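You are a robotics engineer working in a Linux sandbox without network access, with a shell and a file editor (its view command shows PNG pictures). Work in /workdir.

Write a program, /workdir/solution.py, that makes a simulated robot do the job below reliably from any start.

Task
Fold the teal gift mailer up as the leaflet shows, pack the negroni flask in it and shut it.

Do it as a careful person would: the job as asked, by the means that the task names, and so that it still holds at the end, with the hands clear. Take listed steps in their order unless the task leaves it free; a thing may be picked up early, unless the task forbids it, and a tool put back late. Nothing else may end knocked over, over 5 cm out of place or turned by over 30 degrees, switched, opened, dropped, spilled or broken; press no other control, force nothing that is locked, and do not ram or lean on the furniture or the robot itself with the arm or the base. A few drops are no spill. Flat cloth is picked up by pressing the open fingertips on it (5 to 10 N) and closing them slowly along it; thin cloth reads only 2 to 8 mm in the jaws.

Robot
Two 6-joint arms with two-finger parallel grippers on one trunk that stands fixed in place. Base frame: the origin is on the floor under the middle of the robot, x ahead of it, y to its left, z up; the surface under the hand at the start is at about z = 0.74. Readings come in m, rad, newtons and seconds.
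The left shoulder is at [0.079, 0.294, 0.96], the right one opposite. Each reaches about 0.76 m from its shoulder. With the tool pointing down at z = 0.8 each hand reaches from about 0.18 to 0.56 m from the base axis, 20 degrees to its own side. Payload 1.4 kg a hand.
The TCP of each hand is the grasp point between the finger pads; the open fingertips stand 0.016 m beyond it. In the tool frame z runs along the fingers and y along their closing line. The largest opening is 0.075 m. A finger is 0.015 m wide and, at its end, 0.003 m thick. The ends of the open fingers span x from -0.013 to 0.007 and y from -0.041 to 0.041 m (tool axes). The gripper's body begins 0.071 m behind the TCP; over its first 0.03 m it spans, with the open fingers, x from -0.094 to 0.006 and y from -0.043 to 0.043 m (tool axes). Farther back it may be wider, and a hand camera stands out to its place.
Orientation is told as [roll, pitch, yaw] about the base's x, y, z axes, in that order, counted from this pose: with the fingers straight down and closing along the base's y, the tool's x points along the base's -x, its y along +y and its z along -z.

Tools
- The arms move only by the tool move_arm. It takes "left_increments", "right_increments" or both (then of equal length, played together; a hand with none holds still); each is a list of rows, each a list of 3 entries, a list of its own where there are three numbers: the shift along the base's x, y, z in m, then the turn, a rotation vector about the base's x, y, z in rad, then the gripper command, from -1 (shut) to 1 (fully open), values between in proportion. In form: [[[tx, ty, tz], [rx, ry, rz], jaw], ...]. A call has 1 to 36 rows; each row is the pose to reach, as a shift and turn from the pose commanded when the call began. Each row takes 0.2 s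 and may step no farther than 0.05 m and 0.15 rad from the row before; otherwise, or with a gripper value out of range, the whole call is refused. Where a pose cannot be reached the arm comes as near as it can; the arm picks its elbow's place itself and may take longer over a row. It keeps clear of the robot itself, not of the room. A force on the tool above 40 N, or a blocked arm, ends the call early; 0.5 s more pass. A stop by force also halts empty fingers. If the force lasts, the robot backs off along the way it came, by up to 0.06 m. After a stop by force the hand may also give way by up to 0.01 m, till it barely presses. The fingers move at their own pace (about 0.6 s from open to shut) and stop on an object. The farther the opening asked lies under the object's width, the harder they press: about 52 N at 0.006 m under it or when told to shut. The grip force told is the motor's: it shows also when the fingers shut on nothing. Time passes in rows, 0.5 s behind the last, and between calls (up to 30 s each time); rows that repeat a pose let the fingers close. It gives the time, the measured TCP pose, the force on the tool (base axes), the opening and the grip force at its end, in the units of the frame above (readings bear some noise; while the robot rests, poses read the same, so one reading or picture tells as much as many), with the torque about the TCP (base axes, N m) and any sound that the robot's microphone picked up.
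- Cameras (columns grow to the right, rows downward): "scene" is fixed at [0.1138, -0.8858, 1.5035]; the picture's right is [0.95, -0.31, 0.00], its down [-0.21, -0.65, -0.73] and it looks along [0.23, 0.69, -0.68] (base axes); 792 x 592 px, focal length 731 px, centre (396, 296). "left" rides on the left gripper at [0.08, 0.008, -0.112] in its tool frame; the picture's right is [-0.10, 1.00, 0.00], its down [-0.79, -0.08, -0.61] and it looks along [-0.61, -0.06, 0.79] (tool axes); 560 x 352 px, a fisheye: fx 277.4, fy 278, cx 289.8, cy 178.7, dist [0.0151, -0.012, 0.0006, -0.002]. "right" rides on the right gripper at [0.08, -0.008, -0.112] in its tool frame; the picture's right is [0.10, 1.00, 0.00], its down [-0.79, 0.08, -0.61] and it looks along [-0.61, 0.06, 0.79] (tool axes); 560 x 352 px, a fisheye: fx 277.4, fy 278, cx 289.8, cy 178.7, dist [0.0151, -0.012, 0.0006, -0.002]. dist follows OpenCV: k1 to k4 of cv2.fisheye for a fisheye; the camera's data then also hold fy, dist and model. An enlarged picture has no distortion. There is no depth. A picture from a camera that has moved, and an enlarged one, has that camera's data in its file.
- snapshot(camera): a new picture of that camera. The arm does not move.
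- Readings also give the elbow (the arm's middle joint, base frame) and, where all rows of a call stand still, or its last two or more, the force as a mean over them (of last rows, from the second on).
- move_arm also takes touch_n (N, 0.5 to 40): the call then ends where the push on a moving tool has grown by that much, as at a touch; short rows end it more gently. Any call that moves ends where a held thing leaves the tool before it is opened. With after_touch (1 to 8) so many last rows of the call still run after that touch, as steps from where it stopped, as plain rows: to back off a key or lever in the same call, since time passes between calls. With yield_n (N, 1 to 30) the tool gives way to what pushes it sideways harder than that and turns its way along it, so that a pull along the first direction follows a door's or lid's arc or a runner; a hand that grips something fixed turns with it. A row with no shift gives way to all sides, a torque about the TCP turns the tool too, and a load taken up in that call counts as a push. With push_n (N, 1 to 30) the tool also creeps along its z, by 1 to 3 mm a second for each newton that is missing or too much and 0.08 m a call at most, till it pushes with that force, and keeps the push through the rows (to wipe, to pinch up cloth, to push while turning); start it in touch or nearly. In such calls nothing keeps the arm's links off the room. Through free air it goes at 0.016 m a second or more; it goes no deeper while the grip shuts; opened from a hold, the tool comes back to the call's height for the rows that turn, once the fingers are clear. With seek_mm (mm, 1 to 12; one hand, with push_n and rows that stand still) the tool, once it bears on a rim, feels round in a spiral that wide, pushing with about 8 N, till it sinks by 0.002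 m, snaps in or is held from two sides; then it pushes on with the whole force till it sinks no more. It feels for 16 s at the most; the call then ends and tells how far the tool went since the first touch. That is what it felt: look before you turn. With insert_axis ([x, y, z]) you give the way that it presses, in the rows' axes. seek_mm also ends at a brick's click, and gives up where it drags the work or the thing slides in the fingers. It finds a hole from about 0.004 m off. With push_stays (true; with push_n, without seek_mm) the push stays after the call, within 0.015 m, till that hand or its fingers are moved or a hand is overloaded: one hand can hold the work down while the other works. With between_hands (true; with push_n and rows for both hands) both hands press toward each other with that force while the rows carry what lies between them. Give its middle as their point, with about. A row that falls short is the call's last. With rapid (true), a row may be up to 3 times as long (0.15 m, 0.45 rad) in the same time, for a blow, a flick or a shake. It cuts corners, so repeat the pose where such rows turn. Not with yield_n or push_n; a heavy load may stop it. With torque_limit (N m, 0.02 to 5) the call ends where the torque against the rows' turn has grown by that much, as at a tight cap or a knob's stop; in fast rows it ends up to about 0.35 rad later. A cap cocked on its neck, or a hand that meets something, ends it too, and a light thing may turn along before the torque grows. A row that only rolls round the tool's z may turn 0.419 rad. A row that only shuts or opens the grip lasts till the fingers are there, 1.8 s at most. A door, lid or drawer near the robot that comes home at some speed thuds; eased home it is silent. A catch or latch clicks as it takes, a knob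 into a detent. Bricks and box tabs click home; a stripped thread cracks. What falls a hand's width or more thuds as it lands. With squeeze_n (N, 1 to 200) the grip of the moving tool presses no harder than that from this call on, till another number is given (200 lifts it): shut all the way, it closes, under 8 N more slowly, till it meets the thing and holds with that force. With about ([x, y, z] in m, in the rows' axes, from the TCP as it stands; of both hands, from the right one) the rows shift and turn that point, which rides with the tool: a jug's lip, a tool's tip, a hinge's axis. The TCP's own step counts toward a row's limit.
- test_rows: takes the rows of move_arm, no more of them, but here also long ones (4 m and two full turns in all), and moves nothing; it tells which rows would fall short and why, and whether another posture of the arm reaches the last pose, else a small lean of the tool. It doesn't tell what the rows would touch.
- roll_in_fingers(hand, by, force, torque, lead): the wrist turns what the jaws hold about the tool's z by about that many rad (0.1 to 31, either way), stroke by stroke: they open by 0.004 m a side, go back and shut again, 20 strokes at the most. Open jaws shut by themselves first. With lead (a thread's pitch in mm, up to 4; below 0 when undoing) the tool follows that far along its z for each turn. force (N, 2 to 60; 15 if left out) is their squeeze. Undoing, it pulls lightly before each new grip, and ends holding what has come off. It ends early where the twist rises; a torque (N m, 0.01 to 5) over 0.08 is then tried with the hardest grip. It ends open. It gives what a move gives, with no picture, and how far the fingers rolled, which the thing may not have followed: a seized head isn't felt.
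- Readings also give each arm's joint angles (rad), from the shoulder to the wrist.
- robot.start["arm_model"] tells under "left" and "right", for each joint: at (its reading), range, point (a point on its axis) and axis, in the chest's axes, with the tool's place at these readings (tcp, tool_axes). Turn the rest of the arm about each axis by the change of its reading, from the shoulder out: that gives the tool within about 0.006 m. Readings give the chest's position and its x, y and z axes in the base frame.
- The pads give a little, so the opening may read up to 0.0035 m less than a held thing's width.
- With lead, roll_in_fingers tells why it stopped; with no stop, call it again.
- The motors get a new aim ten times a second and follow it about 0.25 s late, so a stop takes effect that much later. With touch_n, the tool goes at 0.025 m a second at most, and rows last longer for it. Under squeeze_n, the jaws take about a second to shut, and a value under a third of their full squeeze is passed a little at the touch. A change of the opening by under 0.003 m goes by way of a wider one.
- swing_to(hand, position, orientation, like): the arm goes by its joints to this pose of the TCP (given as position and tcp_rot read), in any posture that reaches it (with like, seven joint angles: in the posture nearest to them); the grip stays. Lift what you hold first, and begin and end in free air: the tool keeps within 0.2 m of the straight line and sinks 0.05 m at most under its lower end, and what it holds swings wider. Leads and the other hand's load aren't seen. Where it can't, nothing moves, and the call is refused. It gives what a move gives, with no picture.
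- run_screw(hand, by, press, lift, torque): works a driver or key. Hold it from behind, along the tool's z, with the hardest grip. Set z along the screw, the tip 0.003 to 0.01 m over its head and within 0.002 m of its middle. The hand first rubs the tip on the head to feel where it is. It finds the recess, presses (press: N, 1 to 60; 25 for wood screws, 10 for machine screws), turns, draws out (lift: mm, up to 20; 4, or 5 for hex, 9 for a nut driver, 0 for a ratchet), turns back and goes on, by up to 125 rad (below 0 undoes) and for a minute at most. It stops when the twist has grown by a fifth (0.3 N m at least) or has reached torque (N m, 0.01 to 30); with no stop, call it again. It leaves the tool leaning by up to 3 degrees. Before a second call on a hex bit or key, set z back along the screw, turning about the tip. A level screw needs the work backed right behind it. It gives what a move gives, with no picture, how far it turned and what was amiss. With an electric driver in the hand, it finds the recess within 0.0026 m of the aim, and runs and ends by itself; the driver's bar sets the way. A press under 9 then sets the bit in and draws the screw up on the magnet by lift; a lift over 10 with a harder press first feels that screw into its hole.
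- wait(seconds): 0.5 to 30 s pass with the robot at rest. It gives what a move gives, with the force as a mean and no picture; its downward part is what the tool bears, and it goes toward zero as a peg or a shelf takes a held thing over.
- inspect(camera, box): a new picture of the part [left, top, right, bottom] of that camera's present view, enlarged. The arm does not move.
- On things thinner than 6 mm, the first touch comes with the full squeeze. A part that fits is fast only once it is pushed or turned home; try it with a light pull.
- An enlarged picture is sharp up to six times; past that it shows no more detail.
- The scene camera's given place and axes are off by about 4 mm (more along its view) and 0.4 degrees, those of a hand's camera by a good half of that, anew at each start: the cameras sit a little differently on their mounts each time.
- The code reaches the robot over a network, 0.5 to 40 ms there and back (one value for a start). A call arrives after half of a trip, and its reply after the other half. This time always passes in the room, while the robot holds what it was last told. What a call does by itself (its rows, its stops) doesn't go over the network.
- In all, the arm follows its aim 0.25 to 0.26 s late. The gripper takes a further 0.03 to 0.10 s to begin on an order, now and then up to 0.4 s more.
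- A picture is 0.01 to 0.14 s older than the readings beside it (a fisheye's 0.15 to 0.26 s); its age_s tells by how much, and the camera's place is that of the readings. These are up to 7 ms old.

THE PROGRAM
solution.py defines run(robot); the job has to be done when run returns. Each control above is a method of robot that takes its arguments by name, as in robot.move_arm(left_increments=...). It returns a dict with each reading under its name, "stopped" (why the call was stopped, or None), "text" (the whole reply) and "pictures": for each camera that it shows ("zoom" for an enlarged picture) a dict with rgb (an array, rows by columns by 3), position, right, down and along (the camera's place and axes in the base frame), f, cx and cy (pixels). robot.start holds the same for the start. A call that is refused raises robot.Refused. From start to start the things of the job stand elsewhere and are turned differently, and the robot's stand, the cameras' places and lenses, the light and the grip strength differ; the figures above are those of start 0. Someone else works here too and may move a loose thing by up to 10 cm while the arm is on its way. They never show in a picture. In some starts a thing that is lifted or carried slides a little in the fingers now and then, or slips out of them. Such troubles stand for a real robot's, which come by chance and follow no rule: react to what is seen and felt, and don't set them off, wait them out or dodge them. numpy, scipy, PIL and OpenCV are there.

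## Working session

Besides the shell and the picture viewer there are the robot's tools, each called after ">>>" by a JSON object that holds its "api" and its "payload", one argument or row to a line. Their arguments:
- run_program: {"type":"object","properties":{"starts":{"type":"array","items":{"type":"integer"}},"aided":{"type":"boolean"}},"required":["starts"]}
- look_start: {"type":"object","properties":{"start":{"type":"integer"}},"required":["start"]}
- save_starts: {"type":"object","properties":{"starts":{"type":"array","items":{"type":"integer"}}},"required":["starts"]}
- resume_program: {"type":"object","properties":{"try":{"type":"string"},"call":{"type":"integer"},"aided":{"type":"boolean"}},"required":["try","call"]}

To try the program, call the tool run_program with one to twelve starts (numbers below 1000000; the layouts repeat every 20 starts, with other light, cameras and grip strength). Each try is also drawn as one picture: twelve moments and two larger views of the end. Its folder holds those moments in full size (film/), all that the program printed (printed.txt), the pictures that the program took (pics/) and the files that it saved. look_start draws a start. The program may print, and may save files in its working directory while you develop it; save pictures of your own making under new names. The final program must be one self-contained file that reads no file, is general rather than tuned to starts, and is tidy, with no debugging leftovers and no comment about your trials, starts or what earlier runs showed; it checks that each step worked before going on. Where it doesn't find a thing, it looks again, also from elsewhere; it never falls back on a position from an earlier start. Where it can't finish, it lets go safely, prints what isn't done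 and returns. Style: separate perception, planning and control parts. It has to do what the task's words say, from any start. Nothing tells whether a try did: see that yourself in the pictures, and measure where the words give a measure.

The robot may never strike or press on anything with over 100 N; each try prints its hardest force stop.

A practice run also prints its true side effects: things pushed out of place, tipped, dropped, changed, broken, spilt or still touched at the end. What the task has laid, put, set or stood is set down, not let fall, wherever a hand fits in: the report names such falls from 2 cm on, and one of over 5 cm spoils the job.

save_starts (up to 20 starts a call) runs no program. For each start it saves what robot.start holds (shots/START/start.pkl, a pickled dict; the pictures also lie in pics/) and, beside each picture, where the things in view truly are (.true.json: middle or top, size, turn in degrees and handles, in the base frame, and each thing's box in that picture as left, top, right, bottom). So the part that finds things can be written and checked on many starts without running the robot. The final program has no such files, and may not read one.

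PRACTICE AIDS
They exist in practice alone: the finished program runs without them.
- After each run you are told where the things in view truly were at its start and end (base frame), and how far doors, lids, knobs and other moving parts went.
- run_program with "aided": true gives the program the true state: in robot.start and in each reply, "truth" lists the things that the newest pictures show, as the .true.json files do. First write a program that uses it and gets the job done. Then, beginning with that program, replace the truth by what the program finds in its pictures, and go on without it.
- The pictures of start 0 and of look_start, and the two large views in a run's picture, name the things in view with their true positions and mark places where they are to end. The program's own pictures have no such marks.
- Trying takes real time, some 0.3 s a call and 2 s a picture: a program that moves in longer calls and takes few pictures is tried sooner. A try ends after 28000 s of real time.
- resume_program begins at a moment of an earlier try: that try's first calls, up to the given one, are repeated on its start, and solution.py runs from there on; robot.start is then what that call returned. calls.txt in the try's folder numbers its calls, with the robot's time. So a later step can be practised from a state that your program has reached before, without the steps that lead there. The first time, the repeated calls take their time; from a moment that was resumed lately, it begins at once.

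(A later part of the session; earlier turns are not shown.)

```bash
cd /workdir && cat src/30_card.py; sed -n 1,260p src/50_plan.py
```

```text
# =============================================================================
# Model of the mailer and the flask
#
# The mailer's frame lies under the middle of its floor: u toward the lid, v to the left.
# =============================================================================

THICK = 0.0026
FLASK_WIDTH, FLASK_HEIGHT = 0.057, 0.027
FLASK_FOOT, FLASK_CAP = -0.048, 0.077
FLASK_OUTLINE = np.array([(x, s * y, 0) for s in SIDES for x, y in ((-48, 29), (0, 29), (48, 29), (77, 10))[::s]]) * MM


class Panel:
    """A stiff piece of the blank; outline and hinge are in mm, as it lies flat."""

    def __init__(self, parent, hinge, axis, outline):
        self.parent = parent
        self.hinge = np.r_[np.array(hinge) * MM, THICK / 2]
        self.axis = np.r_[axis, 0.0]
        if cv2.contourArea(np.float32(outline), True) < 0:
            outline = outline[::-1]
        self.outline = np.array(outline) * MM
        self.solid = Solid([(u, v, z) for u, v in self.outline for z in (0, THICK)])
        border, edge, out = [], [], []
        for a, b in zip(self.outline, np.roll(self.outline, -1, 0)):
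            length = np.linalg.norm(b - a)
            border += [np.r_[point, THICK / 2] for point in np.linspace(a, b, int(length / 0.03) + 2)[:-1]]
            if length > 0.006 and max(abs(a[1]), abs(b[1])) < 0.211:
                count = int(length / 0.004)
                edge += [np.r_[a + (i + 0.5) / count * (b - a), 0] for i in range(count)]
                out += [np.r_[b[1] - a[1], a[0] - b[0], 0] / length] * count
        self.border, self.edge, self.out = np.array(border), np.array(edge), np.array(out)
        self.cut = np.ones(len(edge), bool)

    def borders_on(self, other, within):
        """Which points of the edge have the other panel just beyond them in the flat blank."""
        return np.array([cv2.pointPolygonTest(np.float32(other.outline / MM), tuple(point[:2] / MM), False) >= 0
                         for point in self.edge + within * self.out])


def make_panels():
    def mirrored(half):
        return half + [(u, -v) for u, v in half[::-1]]

    panels = {
        "floor": Panel(None, (0, 0), (1, 0), mirrored([(-54, 93.2), (54, 93.2)])),
        "front": Panel("floor", (-54, 0), (0, 1), mirrored(
            [(-99, 0.1), (-100.4, 5.2), (-104.2, 9.1), (-109.6, 10.5), (-109.6, 90.8), (-54, 90.8)])),
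        "back": Panel("floor", (54, 0), (0, -1), mirrored([(54, 90.8), (109, 90.8)])),
        "lid": Panel("back", (109, 0), (0, -1), mirrored([(109, 83.3), (215, 83.3)])),
        "flap": Panel("lid", (213.5, 0), (0, -1), mirrored(
            [(213.5, 78.1), (244, 78.1), (251.3, 76), (258.3, 71.6), (262.6, 64.6), (264.7, 57)]))}
    ear = [(57.7, 90), (57.7, 137), (61.5, 141), (92, 141), (105.6, 117), (108, 90)]
    beside = [
        ("front ear", "front", 90, [(-u, v) for u, v in ear]),
        ("back ear", "back", 90, ear),
        ("wing", "lid", 82, [(113, 82), (114.3, 90), (117.7, 98), (125, 107.2), (138, 117.5),
                             (157.5, 129), (192.5, 129), (209.3, 82)]),
        ("outer", "floor", 93.2, [(-54.5, 93.2), (-55.8, 99), (-55.8, 149.8), (55.8, 149.8),
                                  (55.8, 99), (54.5, 93.2)]),
        ("top", "outer", 148.3, [(-51.8, 148.3), (-51.5, 155.2), (51.5, 155.2), (51.8, 148.3)]),
        ("inner", "top", 155.2, [(-51.5, 155.2), (-48.7, 209.8), (-39, 209.8), (-37, 212.8),
                                 (-20, 212.8), (-18, 209.8), (18, 209.8), (20, 212.8), (37, 212.8),
                                 (39, 209.8), (48.7, 209.8), (51.5, 155.2)])]
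    for s in SIDES:
        for name, parent, hinge, outline in beside:
            panels[name, s] = Panel(parent if parent in panels else (parent, s), (0, s * hinge),
                                    (s, 0), [(u, s * v) for u, v in outline])
    for panel in list(panels.values())[1:]:
        parent = panels[panel.parent]
        panel.cut &= ~panel.borders_on(parent, 0.002)
        parent.cut &= ~parent.borders_on(panel, 0.002)
    return panels


def lineage(name):
    return [name] + lineage(PANELS[name].parent) if name else []


def flat_rim():
    """Points round the flat blank, each with the way out of it."""
    free = {panel: ~np.any([panel.borders_on(other, 0.006) for other in PANELS.values()], 0)
            for panel in PANELS.values()}
    return (np.vstack([panel.edge[rim] for panel, rim in free.items()]) + (0, 0, THICK),
            np.vstack([panel.out[rim] for panel, rim in free.items()]))


PANELS = make_panels()
ORDER = {name: i for i, name in enumerate(PANELS)}
CREASES = list(PANELS)[1:]
LINEAGE = {name: lineage(name) for name in PANELS}
RIM, RIM_OUT = flat_rim()


def panel_frames(folds, frame=np.eye(4)):
    """Where each panel lies when the creases are folded by these angles (degrees)."""
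    frames = {}
    for name, panel in PANELS.items():
        turn = rotv(panel.axis * folds.get(name, 0.0) * DEG)
        frames[name] = frames.get(panel.parent, frame) @ pose(turn, panel.hinge - turn @ panel.hinge)
    return frames


class Mailer:
    """Where the mailer lies, and how far each crease is folded."""

    def __init__(self, place, folds=()):
        self.place = np.array(place, float)
        self.folds = {**dict.fromkeys(CREASES, 0.0), **dict(folds)}
        self.frame = on_table(self.place)

    def folded(self, folds):
        return Mailer(self.place, {**self.folds, **folds})

    def panel_frames(self):
        return panel_frames(self.folds, self.frame)

    def solids(self):
        return {name: (PANELS[name].solid, frame) for name, frame in self.panel_frames().items()}


# =============================================================================
# Planning
#
# Aims are laid out in the mailer's frame, in mm and degrees, with v counted
# toward the side of the hand that does the work.
# =============================================================================

class Aim:
    """A fingertip pose, the jaws' opening and the force to bear on the work there.

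    The trim is added to the joints' command to make up for a load that was felt.
    """

    def __init__(self, tip, opening=0.0, force=(0, 0, 0), joints=None, trim=0.0):
        self.tip, self.opening, self.joints, self.trim = tip, opening, joints, trim
        self.force = np.array(force, float)

    def moved(self, frame):
        return Aim(frame @ self.tip, self.opening, frame[:3, :3] @ self.force)

    def pressing(self, newtons):
        return Aim(self.tip, self.opening, (0, 0, -newtons))


def attitude(side, yaw=0.0, back=0.0, out=0.0):
    """A hand's axes, mirrored for the two sides.

    At yaw 0 the jaws close along v and the fingers' slanted edge faces the lid;
    yaw turns that edge toward the other hand. The wrist then leans toward the
    lid (back) and toward the hand's own side (out).
    """
    return rotv((-side * out * DEG, back * DEG, 0)) @ rotv((0, 0, -side * yaw * DEG)) @ DOWN


def aim(side, u, v, z, lean=(0, 0, 0), opening=0, force=(0, 0, 0)):
    return Aim(pose(attitude(side, *lean), np.array([u, side * v, z]) * MM), opening * MM,
               np.array(force) * (1, side, 1))


def unit(degrees):
    return np.array([np.cos(degrees * DEG), np.sin(degrees * DEG)])


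TRUNK_FRONT = 0.165


def leeway(arm, aims):
    """The least room that the joints keep along a run of aims in the base frame; below 0 at the trunk."""
    if any(apply(goal.tip, part.corners)[:, 0].min() < TRUNK_FRONT for goal in aims for part in HAND_BODY.values()):
        return -1.0
    joints, least = None, np.inf
    for a, b in zip(aims[:1] + aims, aims):
        for part in (0.25, 0.5, 0.75, 1):
            joints = arm.solve(blend(a.tip, b.tip, part), joints)
            if arm.room(joints) < 0:
                return -1.0
            least = min(least, arm.room(joints))
    return least


# Where the arms have the best reach for each kind of work: (x, y, yaw) of the mailer.
FLAT_PLACE = np.array([0.40, 0.05, 0])
WALL_PLACE = np.array([0.378, 0.05, 0])
EAR_PLACE = {LEFT: np.array([0.37, 0.05, 0]), RIGHT: np.array([0.375, 0.10, -18 * DEG])}
ROLL_PLACE = {LEFT: np.array([0.37, 0.05, 0]), RIGHT: np.array([0.365, 0.11, -5 * DEG])}
LID_PLACE = np.array([0.38, 0.07, 0])
# What blank and hands sweep over meanwhile, in mm.
SWEPT = np.float32([(150, -300), (150, 370), (380, 382), (475, 350), (485, 285), (560, 285), (610, 200),
                    (685, 150), (685, -300)])
TOWARD = {"front": -1, "back": 1}


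def lookout(side, high=False):
    return aim(side, -85, 140, 200, (0, -18, 10), 75) if high else aim(side, -80, 140, 135, (0, -10, 10), 75)


def aside(side):
    return aim(side, -70, 255, 150, (0, -10, 10), 75)


def calibration_aims(side):
    return [aim(side, *spot, lean, 75) for spot, lean in (
        ((40, 110, 140), (0, 0, 10)), ((40, 110, 120), (70, 0, 20)), ((-20, 115, 130), (130, -10, 15)),
        ((50, 80, 80), (20, 15, 35)), ((70, 90, 90), (-40, 0, 10)), ((20, 115, 90), (40, -25, 10)))]


def over_floor(side, u, v, lean):
    """The way of a hand that comes to press on the floor of the mailer."""
    return [aim(side, np.clip(u, -25, 15), v + 30, 90, lean), aim(side, u, v, 12, lean)]


def plan_drag(start, end):
    """Where on the flat blank the two fingertips go, and the frames through which they slide it.

    It goes sideways first, then away from the robot; the hands keep off the trunk and the leaflet.
    """
    def touches(u, v, span):
        turn = pose(rotv((0, 0, -(start[2] + end[2]) / 2)), (u * MM, v * MM, 0))
        return {s: aim(s, 0, span, 16, (0, -4, (80 - span) / 10)).moved(turn) for s in SIDES}

    def merit(spots):
        spots = np.array([spots[s].tip[:3, 3] for s in SIDES])
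        on_card = all(any(cv2.pointPolygonTest(np.float32(panel.outline / MM), tuple(spot[:2] / MM), True) > 7
                          for panel in PANELS.values()) for spot in spots)
        x, y, _ = np.vstack([apply(on_table(place), spots) for place in (start, end)]).T
        room = min(x.min() - 0.28, y.min() + 0.22, 0.49 - x.max(), 0.03)
        return on_card, room - 0.1 * abs(spots[:, 1].mean()) + 0.2 * np.linalg.norm(spots[0] - spots[1])

    frames = [on_table(start)]
    for goal in (on_table((min(start[0], end[0]), *end[1:])), on_table(end)):
        move = gap(goal, frames[-1])
        count = int(np.linalg.norm(move[:3]) / 0.04 + abs(move[5]) / 0.35 + 0.9)
        frames += [blend(frames[-1], goal, (i + 1) / count) for i in range(count)]
    return max((touches(u, v, span) for span in (120, 104, 82) for u in range(-20, 111, 10) for v in (0, 20, 40, 60)),
               key=merit), frames


def pad_at(side, u, v, z, back=0, force=(0, 0, 0)):
    """Half-open jaws with the outer pad's edge at v and its lowest corner at z."""
    goal = aim(side, u, v, z, (0, back, 12), 30, force)
    turn = goal.tip[:3, :3]
    lowest = min((turn @ (x, side * y, 0))[2] for x in (-5, 4) for y in (15, 17))
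    return goal.moved(shift(*-np.r_[(turn @ (0, side * 15, 0))[:2], lowest] * MM))


def pry_ear(wall):
    """Aims of a pad that pushes on the end of a flat ear and so levers it up."""
    def at(angle, beyond, z, newtons=0):
        v, height = (90, z) + (51 + beyond) * unit(angle)
        return pad_at(LEFT, TOWARD[wall] * 76, v, height, 0, (0, *-newtons * unit(angle)))
    return at


def side_wall_point(outer, bend, along, z=1.3):
    """(v, z) on an inner wall; bend is its angle to the outer wall."""
    return (93.2, z) + 55.1 * unit(outer) + 6.9 * unit(outer + bend / 2) + along * unit(outer + bend)


def pry_side(side):
    """Aims of a pad that pushes on the end of a flat inner wall and so levers it up."""
    def at(bend, beyond, z, newtons=0):
        outer = min(bend / 10, 4)
        return pad_at(side, -2, *side_wall_point(outer, bend, 54.6 + beyond, z), -8 - bend / 7,
                      (0, *-newtons * unit(outer + bend)))
    return at


def under_ear(wall, reach, angle):
    return aim(LEFT, TOWARD[wall] * 76, *((79.4, 10.6) + reach * unit(angle)), (0, 0, 45), 30)


def fork_ear(wall, angle, ear, slant, reach, height, opening, above=0):
    """Jaws astride a wall's left ear, slanted in the ear's plane toward the wall's top."""
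    frame = panel_frames({wall: angle, (wall + " ear", LEFT): ear})[wall + " ear", LEFT]
    along, closing = -np.r_[unit(slant)[::-1] * (TOWARD[wall], 1), 0], np.array([0, 0, -1.0])
    spot = np.array([TOWARD[wall] * (54 + height), 90 + reach, 1.3 + above]) * MM
    return Aim(frame @ pose(np.c_[cross(closing, along), closing, along], spot), opening * MM)


class WallStroke:
    """Raising a wall by its left ear.

    Each key holds the wall's angle, the ear's, the fingers' slant, and the shift
    and turn of the mailer from its place that keep the wrist within its range.
    """

    GRIP = {"front": (14, 27), "back": (20, 25)}
    RISE = {"front": [(0, 50, 20, 22, 0), (50, 42, 20, 14, 0), (95, 10, 20, 2, 0), (95, 5, 68, -10, 0),
                      (130, 0, 68, -25, 0)],
            "back": [(0, 48, 10, -10, 0), (50, 42, 10, -20, 0), (92, 12, 22, -8, -3), (100, 5, 38, -3, -5),
                     (125, 0, 38, 7, -5), (158, 0, 38, 17, -14)]}
    EASE = {"front": [(95, 0, 68, -10, 0), (72, 0, 68, 0, 0)],
            "back": [(120, 0, 38, 7, -5), (86, 0, 38, -3, 0)]}
    HOLD = {"front": (-30, 30, (90, 0, 25)), "back": (24, 20, (90, -17, 22))}

    def __init__(self, wall, mailer, place):
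        self.wall, self.mailer, self.place = wall, mailer, place

    def fork(self):
        """From under the raised ear to astride it."""
        _, ear, slant = self.RISE[self.wall][0][:3]
        return ([under_ear(self.wall, *key) for key in ((43, 5), (43, 14), (43, 26), (42, 38), (41, 47))]
                + [fork_ear(self.wall, 0, *key, 24, 9) for key in (
                    (50, 3, 30, 24), (ear, slant / 2, 24, 26), (ear, slant, *self.GRIP[self.wall]))])

    def clamp(self):
        return fork_ear(self.wall, *self.RISE[self.wall][0][:3], *self.GRIP[self.wall], 0)

    def at(self, angle, ear, slant, ahead, turn, opening=0, off=0):
        corner = shift(TOWARD[self.wall] * 0.054, 0.1, 0)
        goal = on_table(self.place + (ahead * MM, 0, 0)) @ corner @ delta(np.r_[[0] * 5, turn * DEG]) @ inv(corner)
        grip = self.GRIP[self.wall] + 12 * unit(self.RISE[self.wall][0][2]) + (off - 12) * unit(slant)
        fork = fork_ear(self.wall, angle, ear, slant, *grip, opening).moved(
            inv(self.mailer.frame) @ blend(self.mailer.frame, goal, min(angle / 60, 1)))
        lowest = min(apply(frame, solid.corners)[:, 2].min()
                     for name, (solid, frame) in hand_solids(fork.tip, fork.opening).items() if name[-1] != 0)
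        return fork.moved(shift(0, 0, max(0, 0.013 - lowest)))

    def through(self, keys):
        return [self.at(*key) for a, b in zip(keys, keys[1:]) for key in np.linspace(a, b, 5)[1:]]

    def rise(self):
        return self.through(self.RISE[self.wall])

    def ease(self):
        last = self.EASE[self.wall][-1]
        return (self.through(self.RISE[self.wall][-1:] + self.EASE[self.wall])
                + [self.at(*last, 26), self.at(*last, 26, 55)])


def front_push(angle, height=42, before=3.5, newtons=0):
    """A fingertip on the outside of the front wall."""
    u, z = (54, 1.3) + height * unit(angle) + before * unit(angle - 90)
    ahead, down = newtons * unit(angle - 90)
    return aim(LEFT, -u, 20, z, (90, np.interp(angle, (60, 110), (-22, -30)), 35), 0, (ahead, 0, -down))


def front_grip(angle, height, opening, lift=0):
    """Jaws astride the front wall."""
    u, z = (54, lift) + height * unit(angle)
    return aim(LEFT, -u, 28, z, (90, angle - 88, 10), opening)


def ear_ways(side, wall):
    """A fingertip's ways to an upright ear, round with it, and out again."""
    def at(angle, reach, z, lean):
        tilt = 0.17 if wall == "back" else 0.05
        v, inward = reach * unit(angle)
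        return aim(side, TOWARD[wall] * (54 + z * tilt - inward), 90 + v, z + inward * tilt, lean)

    angles = (-8, 25, 55, 85, 108, 124, 128)
    if wall == "back":
        leans = [(15, 0, 57), (20, -15, 55), (45, -28, 47), (75, -28, 40)] + [(90, -25, 37)] * 3
        come = [aim(side, 0, 170, 90, (15, -10, 45)), aim(side, 70, 175, 45, (15, -5, 56)),
                at(-38, 42, 26, leans[0])]
        leave = [aim(side, 24, 85, 30, leans[-1]), aim(side, 20, 130, 35, (90, -15, 37))]
    else:
        leans = [(90, back, 35) for back in (-8, -8, -5, 0, 0, 0, 0)]
        come = [aim(side, -85, 125, 85, (90, -5, 30)), at(-45, 42, 26, (90, -12, 35))]
        leave = [aim(side, -25, 85, 30, leans[-1]), aim(side, -20, 130, 35, leans[-1])]
    return (come, [at(angle, 32, 25, lean) for angle, lean in zip(angles, leans)],
            leave + [aim(side, -12, 135, 88, (90, -3, 30))])


def roll_push(side, outer, bend, along, out, opening=0):
    """The inner finger on the outside of an inner wall."""
    goal = aim(side, -18, *(side_wall_point(outer, bend, along) + 3 * unit(outer + bend - 90)),
               (0, -22, out), opening)
    return Aim(goal.tip @ shift(0, side * goal.opening / 2, 0), goal.opening)


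def roll_ways(side):
    """A hand's ways to a half-raised side wall, up with it, and round with its inner part."""
    return [[roll_push(side, *key) for key in keys] for keys in (
        ((25, 25, 45, 35), (40, 25, 38, 35)),
        ((55, 35, 37, 32), (70, 45, 36, 25, 18), (86, 50, 36, 15, 36)),
        ((90, 80, 37, 6, 54), (90, 105, 39, 0, 58), (90, 130, 40, 0, 50), (90, 148, 40, 0, 38)))]


def reroll_ways(side, outer, bend):
```

```bash
cd /workdir && sed -n 260,300p src/50_plan.py; awk '/^#### step 9/{p=1} p' runs/078_start0/dev.txt | cut -c1-260 | head -62
```

```text
def reroll_ways(side, outer, bend):
    """The same for a side wall that has been rolled before and has sprung open."""
    outer = np.clip(outer, 30, 70)
    out = min(90 - outer, 45)
    return [[roll_push(side, *key) for key in keys] for keys in (
        ((outer, bend - 75, 45, out, 60), (outer, bend - 25, 39, out, 66)),
        ((outer, 118, 39, out, 58), (74, 124, 39, 16, 48), (88, 128, 40, 2, 46)),
        ((90, 138, 40, 0, 42), (90, 148, 40, 0, 38)))]


def roll_pinch(side, z, opening):
    """Jaws astride a rolled side wall, the outer one close to it."""
    return aim(side, -18, min(89.8, 95.5 - opening / 2), z, (0, -22, 0), opening)


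def back_prop(side, angle, opening, above=0):
    """Jaws astride a folded back ear, by which they set the back wall's angle."""
    u, z = (54 - 0.3 * above, 1.3 + above) + 34 * unit(angle) + 30 * unit(angle + 90)
    return aim(side, u, 91, z, (0, 55 - angle, 0), opening)


UPRIGHT = panel_frames({"back": 90})


def riding(panel, folds):
    """How a panel has moved from where it is when back wall, lid and flap stand upright."""
    return panel_frames(folds)[panel] @ inv(UPRIGHT[panel])


def wing_pinch(side, angle, opening, off=0, above=0):
    v, z = (114, 124 + above) + off * unit(40)
    return aim(side, 54, v, z, (90, 0, 50), opening).moved(
        riding(("wing", side), {"back": 87, "lid": 2, ("wing", side): angle}))


def wing_stop(side, v=96.5, z=28):
    """A fingertip beside the mailer, which keeps it from turning with the far wing."""
    return aim(side, -42, v, z, (15, -10, 52))


def wing_turn(side, mailer, place, keys):
#### step 9 roll the left wall over t=356 real=584
226 carry>swing>swing  l[-72,29,84] e[1,1,1] F[1,1,-1] o36.1 r[-70,257,151] e[0,2,1] F[2,2,0] o75.0 |  (384,101,-13.0) 
227 carry  l[-60,28,23] e[-0,-0,-0] F[1,-3,1] o2.2 |  (384,102,-13.0) 
228 carry  l[-53,26,86] e[1,-2,1] F[0,-0,-2] o30.2 | front=83 (382,47,-1.0) 
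229 carry>survey>swing>swing  l[-78,140,135] e[2,-0,0] F[2,-1,0] o74.8 r[-80,140,135] e[0,0,-0] F[-4,-3,-1] o75.0 |  (382,47,-1.0) 
## 231 fit (377,49,-0.8) front=82 back=75 Lfear=72 Lbear=75 Rfear=76 Rbear=79 a=0.89 1s
##   true (-5,2,0.2) Rfear=80 Lfear=75 Rwing=1.2
232 travel  l[-24,200,110] e[1,-0,0] F[1,1,1] o30.2 r[-17,41,12] e[-2,1,-0] F[-2,-3,1] o0.0 |  (382,47,-1.0) 
233 hold>feel_down  r[-14,40,7] e[1,-0,0] F[-0,0,2] o0.0 |  (382,47,-1.0) 
234 hold>feel_down  r[-15,40,6] e[0,-0,2] F[-4,-3,8] o0.0 |  (382,47,-1.0) 
235 hold>bear  r[-17,41,3] e[-2,1,-3] F[-2,-1,24] o0.0 |  (382,47,-1.0) 
236 raise_side>travel  l[-1,206,43] e[1,0,-1] F[-2,0,-0] o30.2 |  (382,47,-1.0) 
237 raise_side>pry  l[-6,201,9] e[-4,1,-1] F[-0,0,1] o30.2 |  (382,47,-1.0) 
238 raise_side>pry>feel_down  l[-2,199,5] e[-0,0,-0] F[-1,0,2] o30.2 |  (382,47,-1.0) 
239 raise_side>pry>feel_down  l[-2,200,3] e[0,1,1] F[-4,1,7] o30.2 |  (382,47,-1.0) 
240 raise_side>pry>feel_down  l[-2,200,2] e[-0,1,3] F[-2,-0,14] o30.0 |  (382,47,-1.0) 
241 raise_side>pry  l[-2,195,2] e[-0,4,1] F[-1,12,13] o31.1 |  (383,47,-1.0) 
242 raise_side>pry  l[-3,179,40] e[-1,3,-4] F[4,6,0] o30.8 | Linner=15 Ltop=19 Louter=3.3 (383,47,-1.0) 
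243 raise_side  l[-4,156,57] e[-2,7,-3] F[4,1,0] o30.5 | Ltop=46 Louter=6.8 (383,47,-1.0) 
245 raise_side  l[-3,198,57] e[-1,-1,0] F[-2,-0,0] o30.2 | Linner=2.0 Ltop=22 Louter=0.0 (383,47,-1.0) 
246 raise_side>survey>swing>swing  l[-79,140,135] e[1,-0,-0] F[2,-0,1] o74.8 |  (383,47,-1.0) 
## 247 fit (377,48,-0.9) front=82 back=75 Lfear=72 Lbear=74 Ltop=14 Linner=12 Rfear=76 Rbear=79 a=0.96 1s
##   true (-6,1,0.1) Linner=2.0 Ltop=22 Rfear=80 Lfear=75 Rwing=1.1
248 raise_side>travel  l[-18,233,48] e[0,3,-2] F[-3,-1,0] o0.0 |  (383,47,-1.0) 
249 raise_side  l[-20,221,7] e[-2,-0,-1] F[-1,-0,2] o0.0 |  (383,47,-1.0) 
250 raise_side>push  l[-18,193,7] e[-0,0,1] F[1,3,-2] o0.0 |  (383,47,-1.0) 
251 raise_side>push  l[-16,188,28] e[2,1,-1] F[2,2,-3] o0.0 | Linner=4.6 Ltop=28 Louter=6.6 (383,47,-1.0) 
252 raise_side>push  l[-17,170,59] e[1,1,-1] F[3,1,-2] o0.0 | Linner=7.5 Ltop=36 Louter=20 (383,47,-1.0) 
253 raise_side>push  l[-18,132,89] e[-0,-1,2] F[0,2,-2] o0.0 | front=81 Ltop=40 Louter=46 (383,47,-1.0) 
254 raise_side>push  l[-19,96,96] e[-1,-1,2] F[-0,1,-1] o0.0 | front=78 Ltop=37 Lfear=84 Louter=71 back=72 Lbear=82 (383,47,-1.0) 
255 raise_side>push  l[-19,69,90] e[-1,-1,-0] F[-2,2,2] o0.0 | Lfear=89 Louter=88 Lbear=89 (383,47,-1.0) 
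257 raise_side  l[-18,116,92] e[0,2,-3] F[3,0,-1] o0.0 | Linner=4.2 Ltop=26 Lfear=82 Louter=66 Lbear=80 (383,47,-1.0) 
258 roll_side  l[-19,159,74] e[-1,1,-1] F[-3,-0,1] o0.0 | Ltop=23 Louter=47 Lfear=75 Lbear=75 (383,47,-1.0) 
259 lift  r[-13,36,91] e[1,-3,-0] F[-0,-0,-2] o0.0 |  (382,46,-1.0) 
260 roll_side  r[32,91,40] e[-1,0,-1] F[-3,-2,0] o2.0 | Rbear=89 (383,47,-1.0) 
261 roll_side  r[29,92,38] e[-2,1,-2] F[1,1,6] o2.0 |  (383,47,-1.0) 
262 push  l[-17,131,92] e[1,1,2] F[0,-0,-2] o0.0 | Lfear=79 Louter=59 Lbear=78 (383,47,-1.0) 
263 push  l[-16,108,91] e[1,0,1] F[1,0,-2] o17.9 | Ltop=28 Lfear=85 Louter=76 Lbear=84 (383,46,-1.0) 
264 push  l[-17,85,87] e[0,-3,2] F[-3,1,1] o36.1 | Linner=8.0 Ltop=36 Lfear=89 Louter=89 Lbear=90 (382,46,-1.0) 
265 roll_side  r[20,92,31] e[-1,1,-2] F[-1,3,6] o2.2 | back=89 (383,46,-1.0) 
266 push  l[-18,78,69] e[-0,-2,0] F[-3,2,3] o54.0 | Linner=16 Ltop=59 Lfear=95 (381,45,0.0) 
267 push  l[-18,77,54] e[0,-1,0] F[-3,1,3] o58.0 | Ltop=66 Linner=36 (381,45,0.0) 
268 push  l[-18,81,36] e[-0,1,0] F[-1,-0,4] o49.8 | Linner=67 Lfear=91 (381,45,0.0) 
269 push  l[-17,79,26] e[1,-3,-0] F[-1,-1,4] o37.8 | Lfear=89 Linner=81 Ltop=61 (382,46,-1.0) 
270 lock_side>push  l[-16,79,20] e[2,-0,-0] F[-1,-1,4] o31.6 | Linner=96 Ltop=56 (383,45,-1.0) 
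271 lock_side>push  l[-18,77,9] e[0,1,-1] F[1,0,3] o37.8 | Ltop=54 (383,45,-1.0) 
272 lock_side  l[-18,89,9] e[-0,-1,-1] F[3,-3,-2] o8.4 | Linner=124 (382,45,0.0) 
273 lock_side  l[-17,90,11] e[1,-0,1] F[-1,-0,-3] o9.8 |  (383,45,-1.0) 
274 lock_side  l[-20,90,2] e[-2,-0,-3] F[-4,1,22] o9.5 | Linner=121 Ltop=58 (382,45,0.0) 
275 lock_side  l[-17,88,11] e[1,-1,1] F[2,-1,-4] o12.9 | Ltop=55 front=80 back=91 (383,46,-1.0) 
276 lock_side  l[-18,91,10] e[-0,1,0] F[4,-4,1] o8.7 | Ltop=58 (383,46,0.0) 
277 lock_side  l[-18,90,10] e[-0,0,-0] F[1,-1,-0] o8.7 |  (383,46,0.0) 
278 lock_side  l[-22,91,1] e[-4,1,-4] F[-4,2,26] o8.7 | Ltop=60 (382,45,0.0) 
279 lock_side  l[-19,87,10] e[-1,-2,-0] F[1,0,-4] o13.2 | Ltop=56 (383,45,-1.0) 
280 lock_side  l[-19,90,10] e[-1,0,-0] F[-1,-1,-4] o8.7 | Ltop=58 (383,45,-1.0) 
281 lock_side  l[-19,90,10] e[-1,0,-0] F[2,-0,-3] o8.7 |  (383,46,-1.0) 
282 lock_side  l[-25,94,0] e[-7,4,-5] F[-5,0,32] o8.7 | Ltop=60 (383,45,-1.0) 
283 lock_side  l[-18,89,9] e[0,-0,-1] F[0,-1,-4] o13.4 | Linner=119 Ltop=56 (384,46,-2.0) 
284 lock_side  l[-21,92,9] e[-3,2,-1] F[3,-3,-5] o8.4 | Linner=122 (383,47,-1.0) 
285 lock_side  l[-21,92,2] e[-3,3,-2] F[-4,2,20] o9.2 | Linner=119 Ltop=61 (383,47,-1.0) 
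286 lock_side  l[-32,87,91] e[3,-2,1] F[-0,0,-2] o60.5 | Linner=72 Lfear=79 Ltop=33 Louter=52 Lbear=88 (384,47,-2.0) 
287 roll_side  r[4,87,93] e[1,-4,0] F[1,-0,-2] o40.3 | Rbear=79 Lbear=76 (384,47,-2.0) 
```

```bash
cd /workdir && awk '/^#### step 9/{p=1} /^#### step 10/{p=0} p' runs/075_start0/dev.txt | cut -c1-200 | sed -n 4,70p
```

```text
247 carry  l[-53,25,85] e[1,-3,-0] F[0,1,-2] o30.2 | front=84 (381,49,0.0) 
248 carry>survey>swing>swing  l[-79,140,134] e[1,-0,-1] F[2,-1,-0] o75.0 r[-79,140,136] e[1,-0,1] F[-3,-2,0] o75.0 |  (381,49,0.0) 
## 250 fit (376,51,-0.5) front=83 back=73 Lfear=79 Lbear=78 Rfear=76 Rbear=80 a=0.91 1s
##   true (-5,2,-0.5) Rfear=80 Lfear=82 Rbear=75
251 travel  l[-25,201,90] e[0,1,-0] F[-4,0,0] o30.5 r[-19,49,5] e[-4,9,1] F[-1,-2,17] o0.0 |  (381,49,0.0) 
252 raise_side>travel  l[-4,207,43] e[-2,2,-1] F[-3,1,0] o30.5 |  (381,50,0.0) 
253 raise_side>pry  l[-4,199,2] e[-2,1,2] F[-1,2,11] o30.5 |  (381,50,0.0) 
254 raise_side>pry  l[-4,196,1] e[-2,5,1] F[-2,11,14] o31.4 |  (381,50,0.0) 
255 raise_side>pry  l[-4,179,40] e[-2,3,-4] F[2,6,2] o31.1 | Linner=19 Ltop=23 (382,49,-1.0) 
256 raise_side  l[-5,155,59] e[-2,6,-2] F[4,2,1] o30.5 | Linner=23 Ltop=43 Louter=5.7 (382,49,-1.0) 
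258 raise_side  l[-1,199,57] e[1,1,1] F[-3,-0,-1] o30.5 | Linner=8.7 Ltop=20 Louter=-0.0 (382,49,-1.0) 
259 raise_side>survey>swing>swing  l[-82,141,136] e[-2,1,1] F[-0,0,-2] o75.0 |  (382,49,-1.0) 
## 260 fit (377,50,-0.6) front=83 back=72 Lfear=78 Lbear=77 Ltop=15 Linner=15 Rfear=80 Rbear=75 a=0.96 0s
##   true (-5,1,0.4) Linner=8.6 Ltop=20 Lfear=82
261 raise_side>travel  l[-20,233,47] e[-2,3,-3] F[-1,-1,1] o0.0 |  (382,49,-1.0) 
262 raise_side  l[-20,222,5] e[-2,1,-3] F[0,-0,2] o0.0 |  (382,49,-1.0) 
263 raise_side>push  l[-18,195,7] e[0,2,0] F[2,2,-2] o0.0 |  (382,49,-1.0) 
264 raise_side>push  l[-18,189,28] e[0,1,-0] F[-1,-0,-1] o0.0 | Linner=12 Ltop=26 Louter=4.3 (382,49,-1.0) 
265 raise_side>push  l[-18,169,59] e[0,0,-1] F[4,2,-2] o0.0 | Linner=15 Ltop=34 Louter=18 (382,49,-1.0) 
266 raise_side>push  l[-17,131,89] e[1,-2,2] F[1,1,-2] o0.0 | Linner=18 Ltop=38 Louter=43 (382,49,-1.0) 
267 raise_side>push  l[-18,94,95] e[-0,-3,1] F[0,1,-1] o0.0 | Lfear=85 Louter=66 Lbear=80 back=72 (382,49,-1.0) 
268 raise_side>push  l[-18,68,92] e[-0,-2,1] F[-3,1,2] o0.0 | Lfear=88 Louter=84 Lbear=87 (382,49,-1.0) 
270 raise_side  l[-18,159,74] e[0,1,-1] F[-3,-1,-0] o0.0 | Linner=9.6 Ltop=21 Louter=45 Lfear=82 Lbear=77 (382,49,-1.0) 
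271 lift  r[-12,41,90] e[3,-1,1] F[1,0,-2] o0.0 |  (382,50,-1.0) 
272 roll_side  r[32,94,41] e[-0,3,0] F[-0,-0,0] o2.0 | Rbear=89 (385,48,-1.0) 
273 roll_side  r[30,93,40] e[-1,2,-1] F[1,3,6] o2.0 | back=74 (385,48,-1.0) 
274 push  l[-20,130,88] e[-2,0,-2] F[1,-0,-2] o0.0 | Louter=56 (385,48,-1.0) 
275 push  l[-17,106,91] e[-0,-1,1] F[-0,0,-1] o17.9 | Ltop=26 Lfear=86 Louter=74 Lbear=84 (385,48,-1.0) 
276 push  l[-17,85,87] e[0,-3,1] F[-2,1,1] o35.8 | Linner=14 Ltop=30 Lfear=89 Louter=89 Lbear=89 (385,47,0.0) 
277 roll_side  r[18,95,32] e[-4,4,-2] F[0,3,4] o2.0 | back=89 (384,47,-1.0) 
278 push  l[-17,76,70] e[0,-3,2] F[-3,2,3] o53.8 | Linner=21 Ltop=52 (383,46,-1.0) 
279 push  l[-17,76,55] e[1,-3,2] F[-2,2,2] o58.0 | Ltop=68 Linner=30 front=82 (383,46,-1.0) 
280 push  l[-16,80,37] e[2,1,1] F[0,-1,5] o50.1 | Ltop=75 Linner=53 (383,46,-1.0) 
281 push  l[-16,79,25] e[2,-3,-0] F[-1,-0,4] o38.1 | Linner=63 Ltop=79 (385,47,-2.0) 
282 lock_side>push  l[-17,80,19] e[1,1,-1] F[-3,-0,3] o32.2 | Linner=68 Ltop=83 (385,47,-2.0) 
283 lock_side>push  l[-18,79,9] e[0,2,-1] F[1,-1,1] o38.1 | Linner=66 Ltop=87 (385,47,-2.0) 
284 lock_side  l[-19,88,10] e[-1,-2,-0] F[4,-3,-0] o8.4 | Linner=111 Ltop=69 (385,45,-2.0) 
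285 lock_side  l[-18,89,9] e[-0,-1,-1] F[-4,1,1] o9.0 |  (385,45,-2.0) 
286 lock_side  l[-19,89,7] e[-1,-1,-1] F[-2,-0,17] o9.2 | Linner=106 Ltop=74 (385,45,-2.0) 
  !! 287 move_arm ['heard: click, click']
287 lock_side  l[-19,89,3] e[-1,-1,-3] F[-3,1,17] o9.5 | Linner=100 Ltop=80 (385,45,-2.0) 
288 lock_side  l[-19,90,2] e[-1,-0,-2] F[-3,-1,23] o9.2 |  (385,45,-2.0) 
289 lock_side  l[-19,89,3] e[-1,-1,-1] F[-0,-2,11] o9.2 |  (385,45,-2.0) 
290 lock_side  l[-33,88,89] e[2,-2,-1] F[-1,0,-2] o60.2 |  (385,43,-2.0) 
291 roll_side  r[5,89,93] e[2,-2,0] F[1,-2,-3] o39.5 | Rbear=75 (385,43,-2.0) 
292 seat_side  l[-19,85,85] e[-1,-3,-0] F[1,-0,-1] o0.0 |  (385,43,-2.0) 
293 survey>swing>swing  l[-81,141,136] e[-1,1,1] F[2,0,0] o74.8 r[-76,140,137] e[4,0,2] F[0,1,-1] o74.5 |  (385,43,-2.0) 
## 295 fit (381,43,-1.6) front=82 back=89 Lfear=89 Lbear=89 Louter=87 Ltop=94 Linner=94 Rfear=77 Rbear=76 a=0.89 2s
##   true (-4,-0,0.4) Linner=100 Ltop=79
== checkpoint 295
```

```bash
cd /workdir && for d in runs/07[0-8]_start*; do grep -H -E 'lock_side |click' $d/dev.txt | grep -E 'top=|click' | cut -c1-170 | head -4; done | head -70
```

```text
runs/075_start0/dev.txt:284 lock_side  l[-19,88,10] e[-1,-2,-0] F[4,-3,-0] o8.4 | Linner=111 Ltop=69 (385,45,-2.0) 
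runs/075_start0/dev.txt:286 lock_side  l[-19,89,7] e[-1,-1,-1] F[-2,-0,17] o9.2 | Linner=106 Ltop=74 (385,45,-2.0) 
runs/075_start0/dev.txt:  !! 287 move_arm ['heard: click, click']
runs/075_start0/dev.txt:287 lock_side  l[-19,89,3] e[-1,-1,-3] F[-3,1,17] o9.5 | Linner=100 Ltop=80 (385,45,-2.0) 
runs/075_start10/dev.txt:305 lock_side  l[-34,88,90] e[1,-2,-0] F[0,0,-2] o60.2 | Linner=68 Lfear=80 Ltop=36 Louter=51 Lbear=87 (377,45,-2.0) 
runs/075_start10/dev.txt:331 lock_side  l[-18,86,10] e[0,-3,0] F[2,-3,1] o2.0 | Lfear=93 Rbear=92 Louter=14 Ltop=54 (372,42,1.0) 
runs/075_start10/dev.txt:337 lock_side  l[-16,88,5] e[0,0,0] F[-0,-2,2] o4.8 | Louter=5.3 Linner=112 Lbear=79 Ltop=46 (372,44,0.0) 
runs/078_start0/dev.txt:274 lock_side  l[-20,90,2] e[-2,-0,-3] F[-4,1,22] o9.5 | Linner=121 Ltop=58 (382,45,0.0) 
runs/078_start0/dev.txt:275 lock_side  l[-17,88,11] e[1,-1,1] F[2,-1,-4] o12.9 | Ltop=55 front=80 back=91 (383,46,-1.0) 
runs/078_start0/dev.txt:276 lock_side  l[-18,91,10] e[-0,1,0] F[4,-4,1] o8.7 | Ltop=58 (383,46,0.0) 
runs/078_start0/dev.txt:278 lock_side  l[-22,91,1] e[-4,1,-4] F[-4,2,26] o8.7 | Ltop=60 (382,45,0.0) 
runs/078_start10/dev.txt:281 lock_side  l[-16,89,10] e[2,-1,0] F[2,-2,-0] o8.4 | Louter=90 Linner=112 Ltop=68 (378,40,0.0) 
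runs/078_start10/dev.txt:283 lock_side  l[-18,89,3] e[0,-1,-2] F[-3,2,23] o9.5 | Linner=110 Ltop=70 (378,40,0.0) 
runs/078_start10/dev.txt:287 lock_side  l[-21,92,1] e[-3,2,-4] F[-3,2,28] o9.2 | Linner=108 Ltop=73 (377,41,0.0) 
runs/078_start10/dev.txt:288 lock_side  l[-17,90,8] e[1,1,-2] F[1,-0,-3] o12.6 | Ltop=71 (378,42,-1.0) 
runs/078_start18/dev.txt:268 lock_side  l[-17,88,9] e[1,-1,-1] F[3,-4,-2] o8.5 | Linner=112 Ltop=68 (402,-64,0.0) 
runs/078_start18/dev.txt:282 lock_side  l[-33,88,89] e[2,-2,-1] F[-0,2,-1] o60.3 | Rbear=88 Linner=67 Lfear=80 Ltop=41 Louter=51 Lbear=87 (407,-60,-3.0) 
runs/078_start18/dev.txt:318 lock_side  l[-18,88,10] e[0,-2,-0] F[3,-3,-4] o8.5 | Lfear=90 Rbear=91 Louter=90 Linner=114 Ltop=66 (405,-64,-1.0) 
runs/078_start18/dev.txt:328 lock_side  l[-23,94,-2] e[-5,4,-7] F[-2,1,30] o8.9 | Ltop=69 (406,-64,-2.0) 
runs/078_start2/dev.txt:275 lock_side  l[-17,88,10] e[1,-2,0] F[4,-4,-0] o8.6 | Louter=90 Linner=112 Ltop=68 (369,42,1.0) 
runs/078_start2/dev.txt:277 lock_side  l[-19,91,4] e[-1,2,-1] F[-5,2,28] o9.0 | Linner=109 Ltop=71 (368,43,1.0) 
runs/078_start2/dev.txt:289 lock_side  l[-32,88,90] e[3,-2,-0] F[-0,0,-2] o59.8 | Linner=65 Lfear=81 Ltop=41 Louter=51 Lbear=87 (371,43,-1.0) 
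runs/078_start5/dev.txt:265 lock_side  l[-17,87,10] e[1,-3,-0] F[-1,1,-1] o8.5 | Linner=111 Ltop=69 (380,41,0.0) 
runs/078_start5/dev.txt:275 lock_side  l[-24,92,-0] e[-6,3,-5] F[-3,1,28] o9.0 | Ltop=72 (381,43,-1.0) 
runs/078_start5/dev.txt:278 lock_side  l[-18,89,4] e[-0,-0,0] F[-4,2,19] o9.5 | Linner=106 Ltop=74 (381,44,-1.0) 
runs/078_start5/dev.txt:279 lock_side  l[-31,87,90] e[4,-2,0] F[1,0,-2] o60.2 | Ltop=72 (381,42,-1.0) 
runs/078_start7/dev.txt:294 lock_side  l[-16,89,9] e[2,-0,-1] F[1,-1,0] o13.2 | Linner=117 Ltop=58 (383,48,-2.0) 
runs/078_start7/dev.txt:297 lock_side  l[-22,92,2] e[-4,2,-3] F[-2,-1,26] o9.1 | Ltop=61 (381,47,-1.0) 
runs/078_start7/dev.txt:298 lock_side  l[-18,88,11] e[-0,-1,1] F[0,1,-2] o12.6 | Linner=117 Ltop=58 (382,48,-1.0) 
runs/078_start7/dev.txt:301 lock_side  l[-25,94,-2] e[-7,4,-7] F[-2,0,28] o9.0 | Ltop=61 (382,47,-1.0) 
```

```bash
cd /workdir && grep -l 'heard: click' runs/*/dev.txt runs/*/printed.txt 2>/dev/null | tr '\n' ' '; echo; awk '/^#### step 9/{p=1} p' runs/078_start5/dev.txt | grep -A22 -m1 -E '^2[0-9]+ roll_side .*back=' | cut -c1-170; echo; grep -B12 -A6 -m1 'heard: click' runs/078_start5/dev.txt | cut -c1-170
```

```text
runs/060_start0/dev.txt runs/075_start0/dev.txt runs/078_start5/dev.txt 
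258 roll_side  r[21,92,33] e[-0,1,-1] F[-1,1,8] o2.0 | Lbear=89 back=90 (379,46,-1.0) 
259 push  l[-17,79,69] e[0,-1,0] F[-2,3,4] o54.5 | Rbear=92 Ltop=53 Linner=26 (378,44,0.0) 
260 push  l[-18,79,54] e[0,1,1] F[-2,2,3] o58.3 | Ltop=68 Linner=36 Lfear=93 (378,44,0.0) 
261 push  l[-17,80,36] e[1,1,-0] F[-1,0,5] o50.5 | Ltop=77 Linner=53 Lfear=89 Louter=88 (378,44,0.0) 
262 push  l[-17,79,27] e[1,-3,1] F[-1,-0,4] o36.0 | Lfear=92 Linner=66 Louter=89 (379,45,0.0) 
263 lock_side>push  l[-18,80,20] e[0,0,-0] F[-0,0,3] o32.5 | Lfear=89 Linner=76 (379,44,0.0) 
264 lock_side>push  l[-19,76,10] e[-1,-0,0] F[-2,0,3] o38.5 | Linner=74 Ltop=75 (379,44,0.0) 
265 lock_side  l[-17,87,10] e[1,-3,-0] F[-1,1,-1] o8.5 | Linner=111 Ltop=69 (380,41,0.0) 
266 lock_side  l[-17,88,10] e[1,-2,0] F[4,-3,-0] o9.0 |  (380,41,0.0) 
267 lock_side  l[-18,89,4] e[-0,-1,-1] F[-3,-1,23] o9.2 |  (380,41,0.0) 
268 lock_side  l[-14,88,11] e[4,-1,1] F[-0,-1,-3] o12.7 | Linner=108 (383,44,-2.0) 
269 lock_side  l[-15,89,11] e[3,-1,1] F[4,-4,0] o8.5 | Linner=112 (382,43,-1.0) 
270 lock_side  l[-17,88,11] e[1,-1,1] F[3,-2,-1] o9.0 |  (381,43,-1.0) 
271 lock_side  l[-18,91,3] e[-0,1,-2] F[-2,0,25] o9.2 | Linner=110 (381,43,-1.0) 
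272 lock_side  l[-17,86,10] e[1,-3,-0] F[1,-0,-4] o13.5 | Linner=108 (381,43,-1.0) 
273 lock_side  l[-18,90,10] e[-0,-0,0] F[4,-3,-4] o8.5 | Linner=111 (381,43,0.0) 
274 lock_side  l[-18,89,10] e[-0,-0,-0] F[2,-3,-2] o9.0 |  (381,43,0.0) 
275 lock_side  l[-24,92,-0] e[-6,3,-5] F[-3,1,28] o9.0 | Ltop=72 (381,43,-1.0) 
276 lock_side  l[-16,88,11] e[2,-1,1] F[1,-1,-3] o13.5 |  (381,44,-1.0) 
277 lock_side  l[-17,90,11] e[1,-0,1] F[2,-2,0] o8.5 |  (381,44,-1.0) 
278 lock_side  l[-18,89,4] e[-0,-0,0] F[-4,2,19] o9.5 | Linner=106 Ltop=74 (381,44,-1.0) 
279 lock_side  l[-31,87,90] e[4,-2,0] F[1,0,-2] o60.2 | Ltop=72 (381,42,-1.0) 
280 roll_side  r[5,89,93] e[2,-2,0] F[1,-0,-2] o40.3 | Rbear=80 (381,42,-1.0) 

315 roll_side  r[-20,162,73] e[-2,4,-2] F[1,1,-1] o0.0 | Rtop=25 Router=47 Rfear=84 Rbear=80 (370,103,-5.0) 
316 push  r[-16,127,92] e[2,-3,2] F[-3,-2,0] o0.0 | Router=60 Rfear=86 Rbear=83 (370,103,-5.0) 
317 push  r[-15,103,93] e[2,-5,3] F[-2,-2,2] o18.2 | Rtop=31 Router=77 Rfear=88 Rbear=87 (370,103,-5.0) 
318 push  r[-16,85,87] e[1,-3,1] F[-1,-2,1] o36.2 | Rinner=7.5 Rtop=38 Router=90 Rbear=90 (370,103,-5.0) 
319 push  r[-17,80,69] e[1,0,1] F[-1,-2,2] o54.0 | Rtop=64 Rinner=13 Rfear=90 (370,103,-5.0) 
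320 push  r[-18,80,54] e[0,2,1] F[-2,-3,3] o58.0 | Rtop=80 Rinner=22 (370,103,-5.0) 
321 push  r[-17,82,35] e[1,3,-1] F[1,0,3] o50.5 | Rtop=86 Rinner=46 (370,103,-5.0) 
322 push  r[-18,78,27] e[-0,-4,1] F[0,0,3] o38.5 | Rinner=51 Rtop=90 (370,103,-5.0) 
323 lock_side>push  r[-18,80,20] e[-0,1,-0] F[-2,-3,3] o32.3 | Rinner=60 Rtop=92 (370,103,-5.0) 
324 lock_side>push  r[-17,77,10] e[1,0,-0] F[-2,-3,2] o38.5 | Rinner=57 back=85 (370,103,-5.0) 
325 lock_side  r[-17,90,10] e[1,1,0] F[2,2,-0] o8.5 | Rinner=112 Rtop=68 (370,103,-5.0) 
326 lock_side  r[-17,90,10] e[1,0,-0] F[-2,-3,0] o9.0 |  (370,103,-5.0) 
  !! 327 move_arm ['heard: click, click']
327 lock_side  r[-19,91,3] e[-1,2,-2] F[-1,-0,26] o9.2 | Rinner=100 Rtop=81 (370,103,-5.0) 
328 lock_side  r[-18,91,4] e[-0,1,0] F[-2,-2,18] o9.2 |  (370,103,-5.0) 
329 lock_side  r[-33,88,89] e[2,-2,-1] F[1,0,-1] o59.7 |  (370,103,-5.0) 
330 lift  l[-11,40,90] e[5,-1,0] F[0,0,-3] o0.0 |  (369,103,-5.0) 
331 seat_side  r[-17,88,86] e[1,-0,1] F[3,2,-2] o0.0 | Rtop=83 Rinner=96 (369,104,-5.0) 
332 survey>swing>swing  l[-79,140,135] e[1,-0,-0] F[-0,-1,-2] o74.5 r[-79,141,135] e[1,1,-0] F[2,2,1] o75.0 |  (369,104,-5.0) 
```

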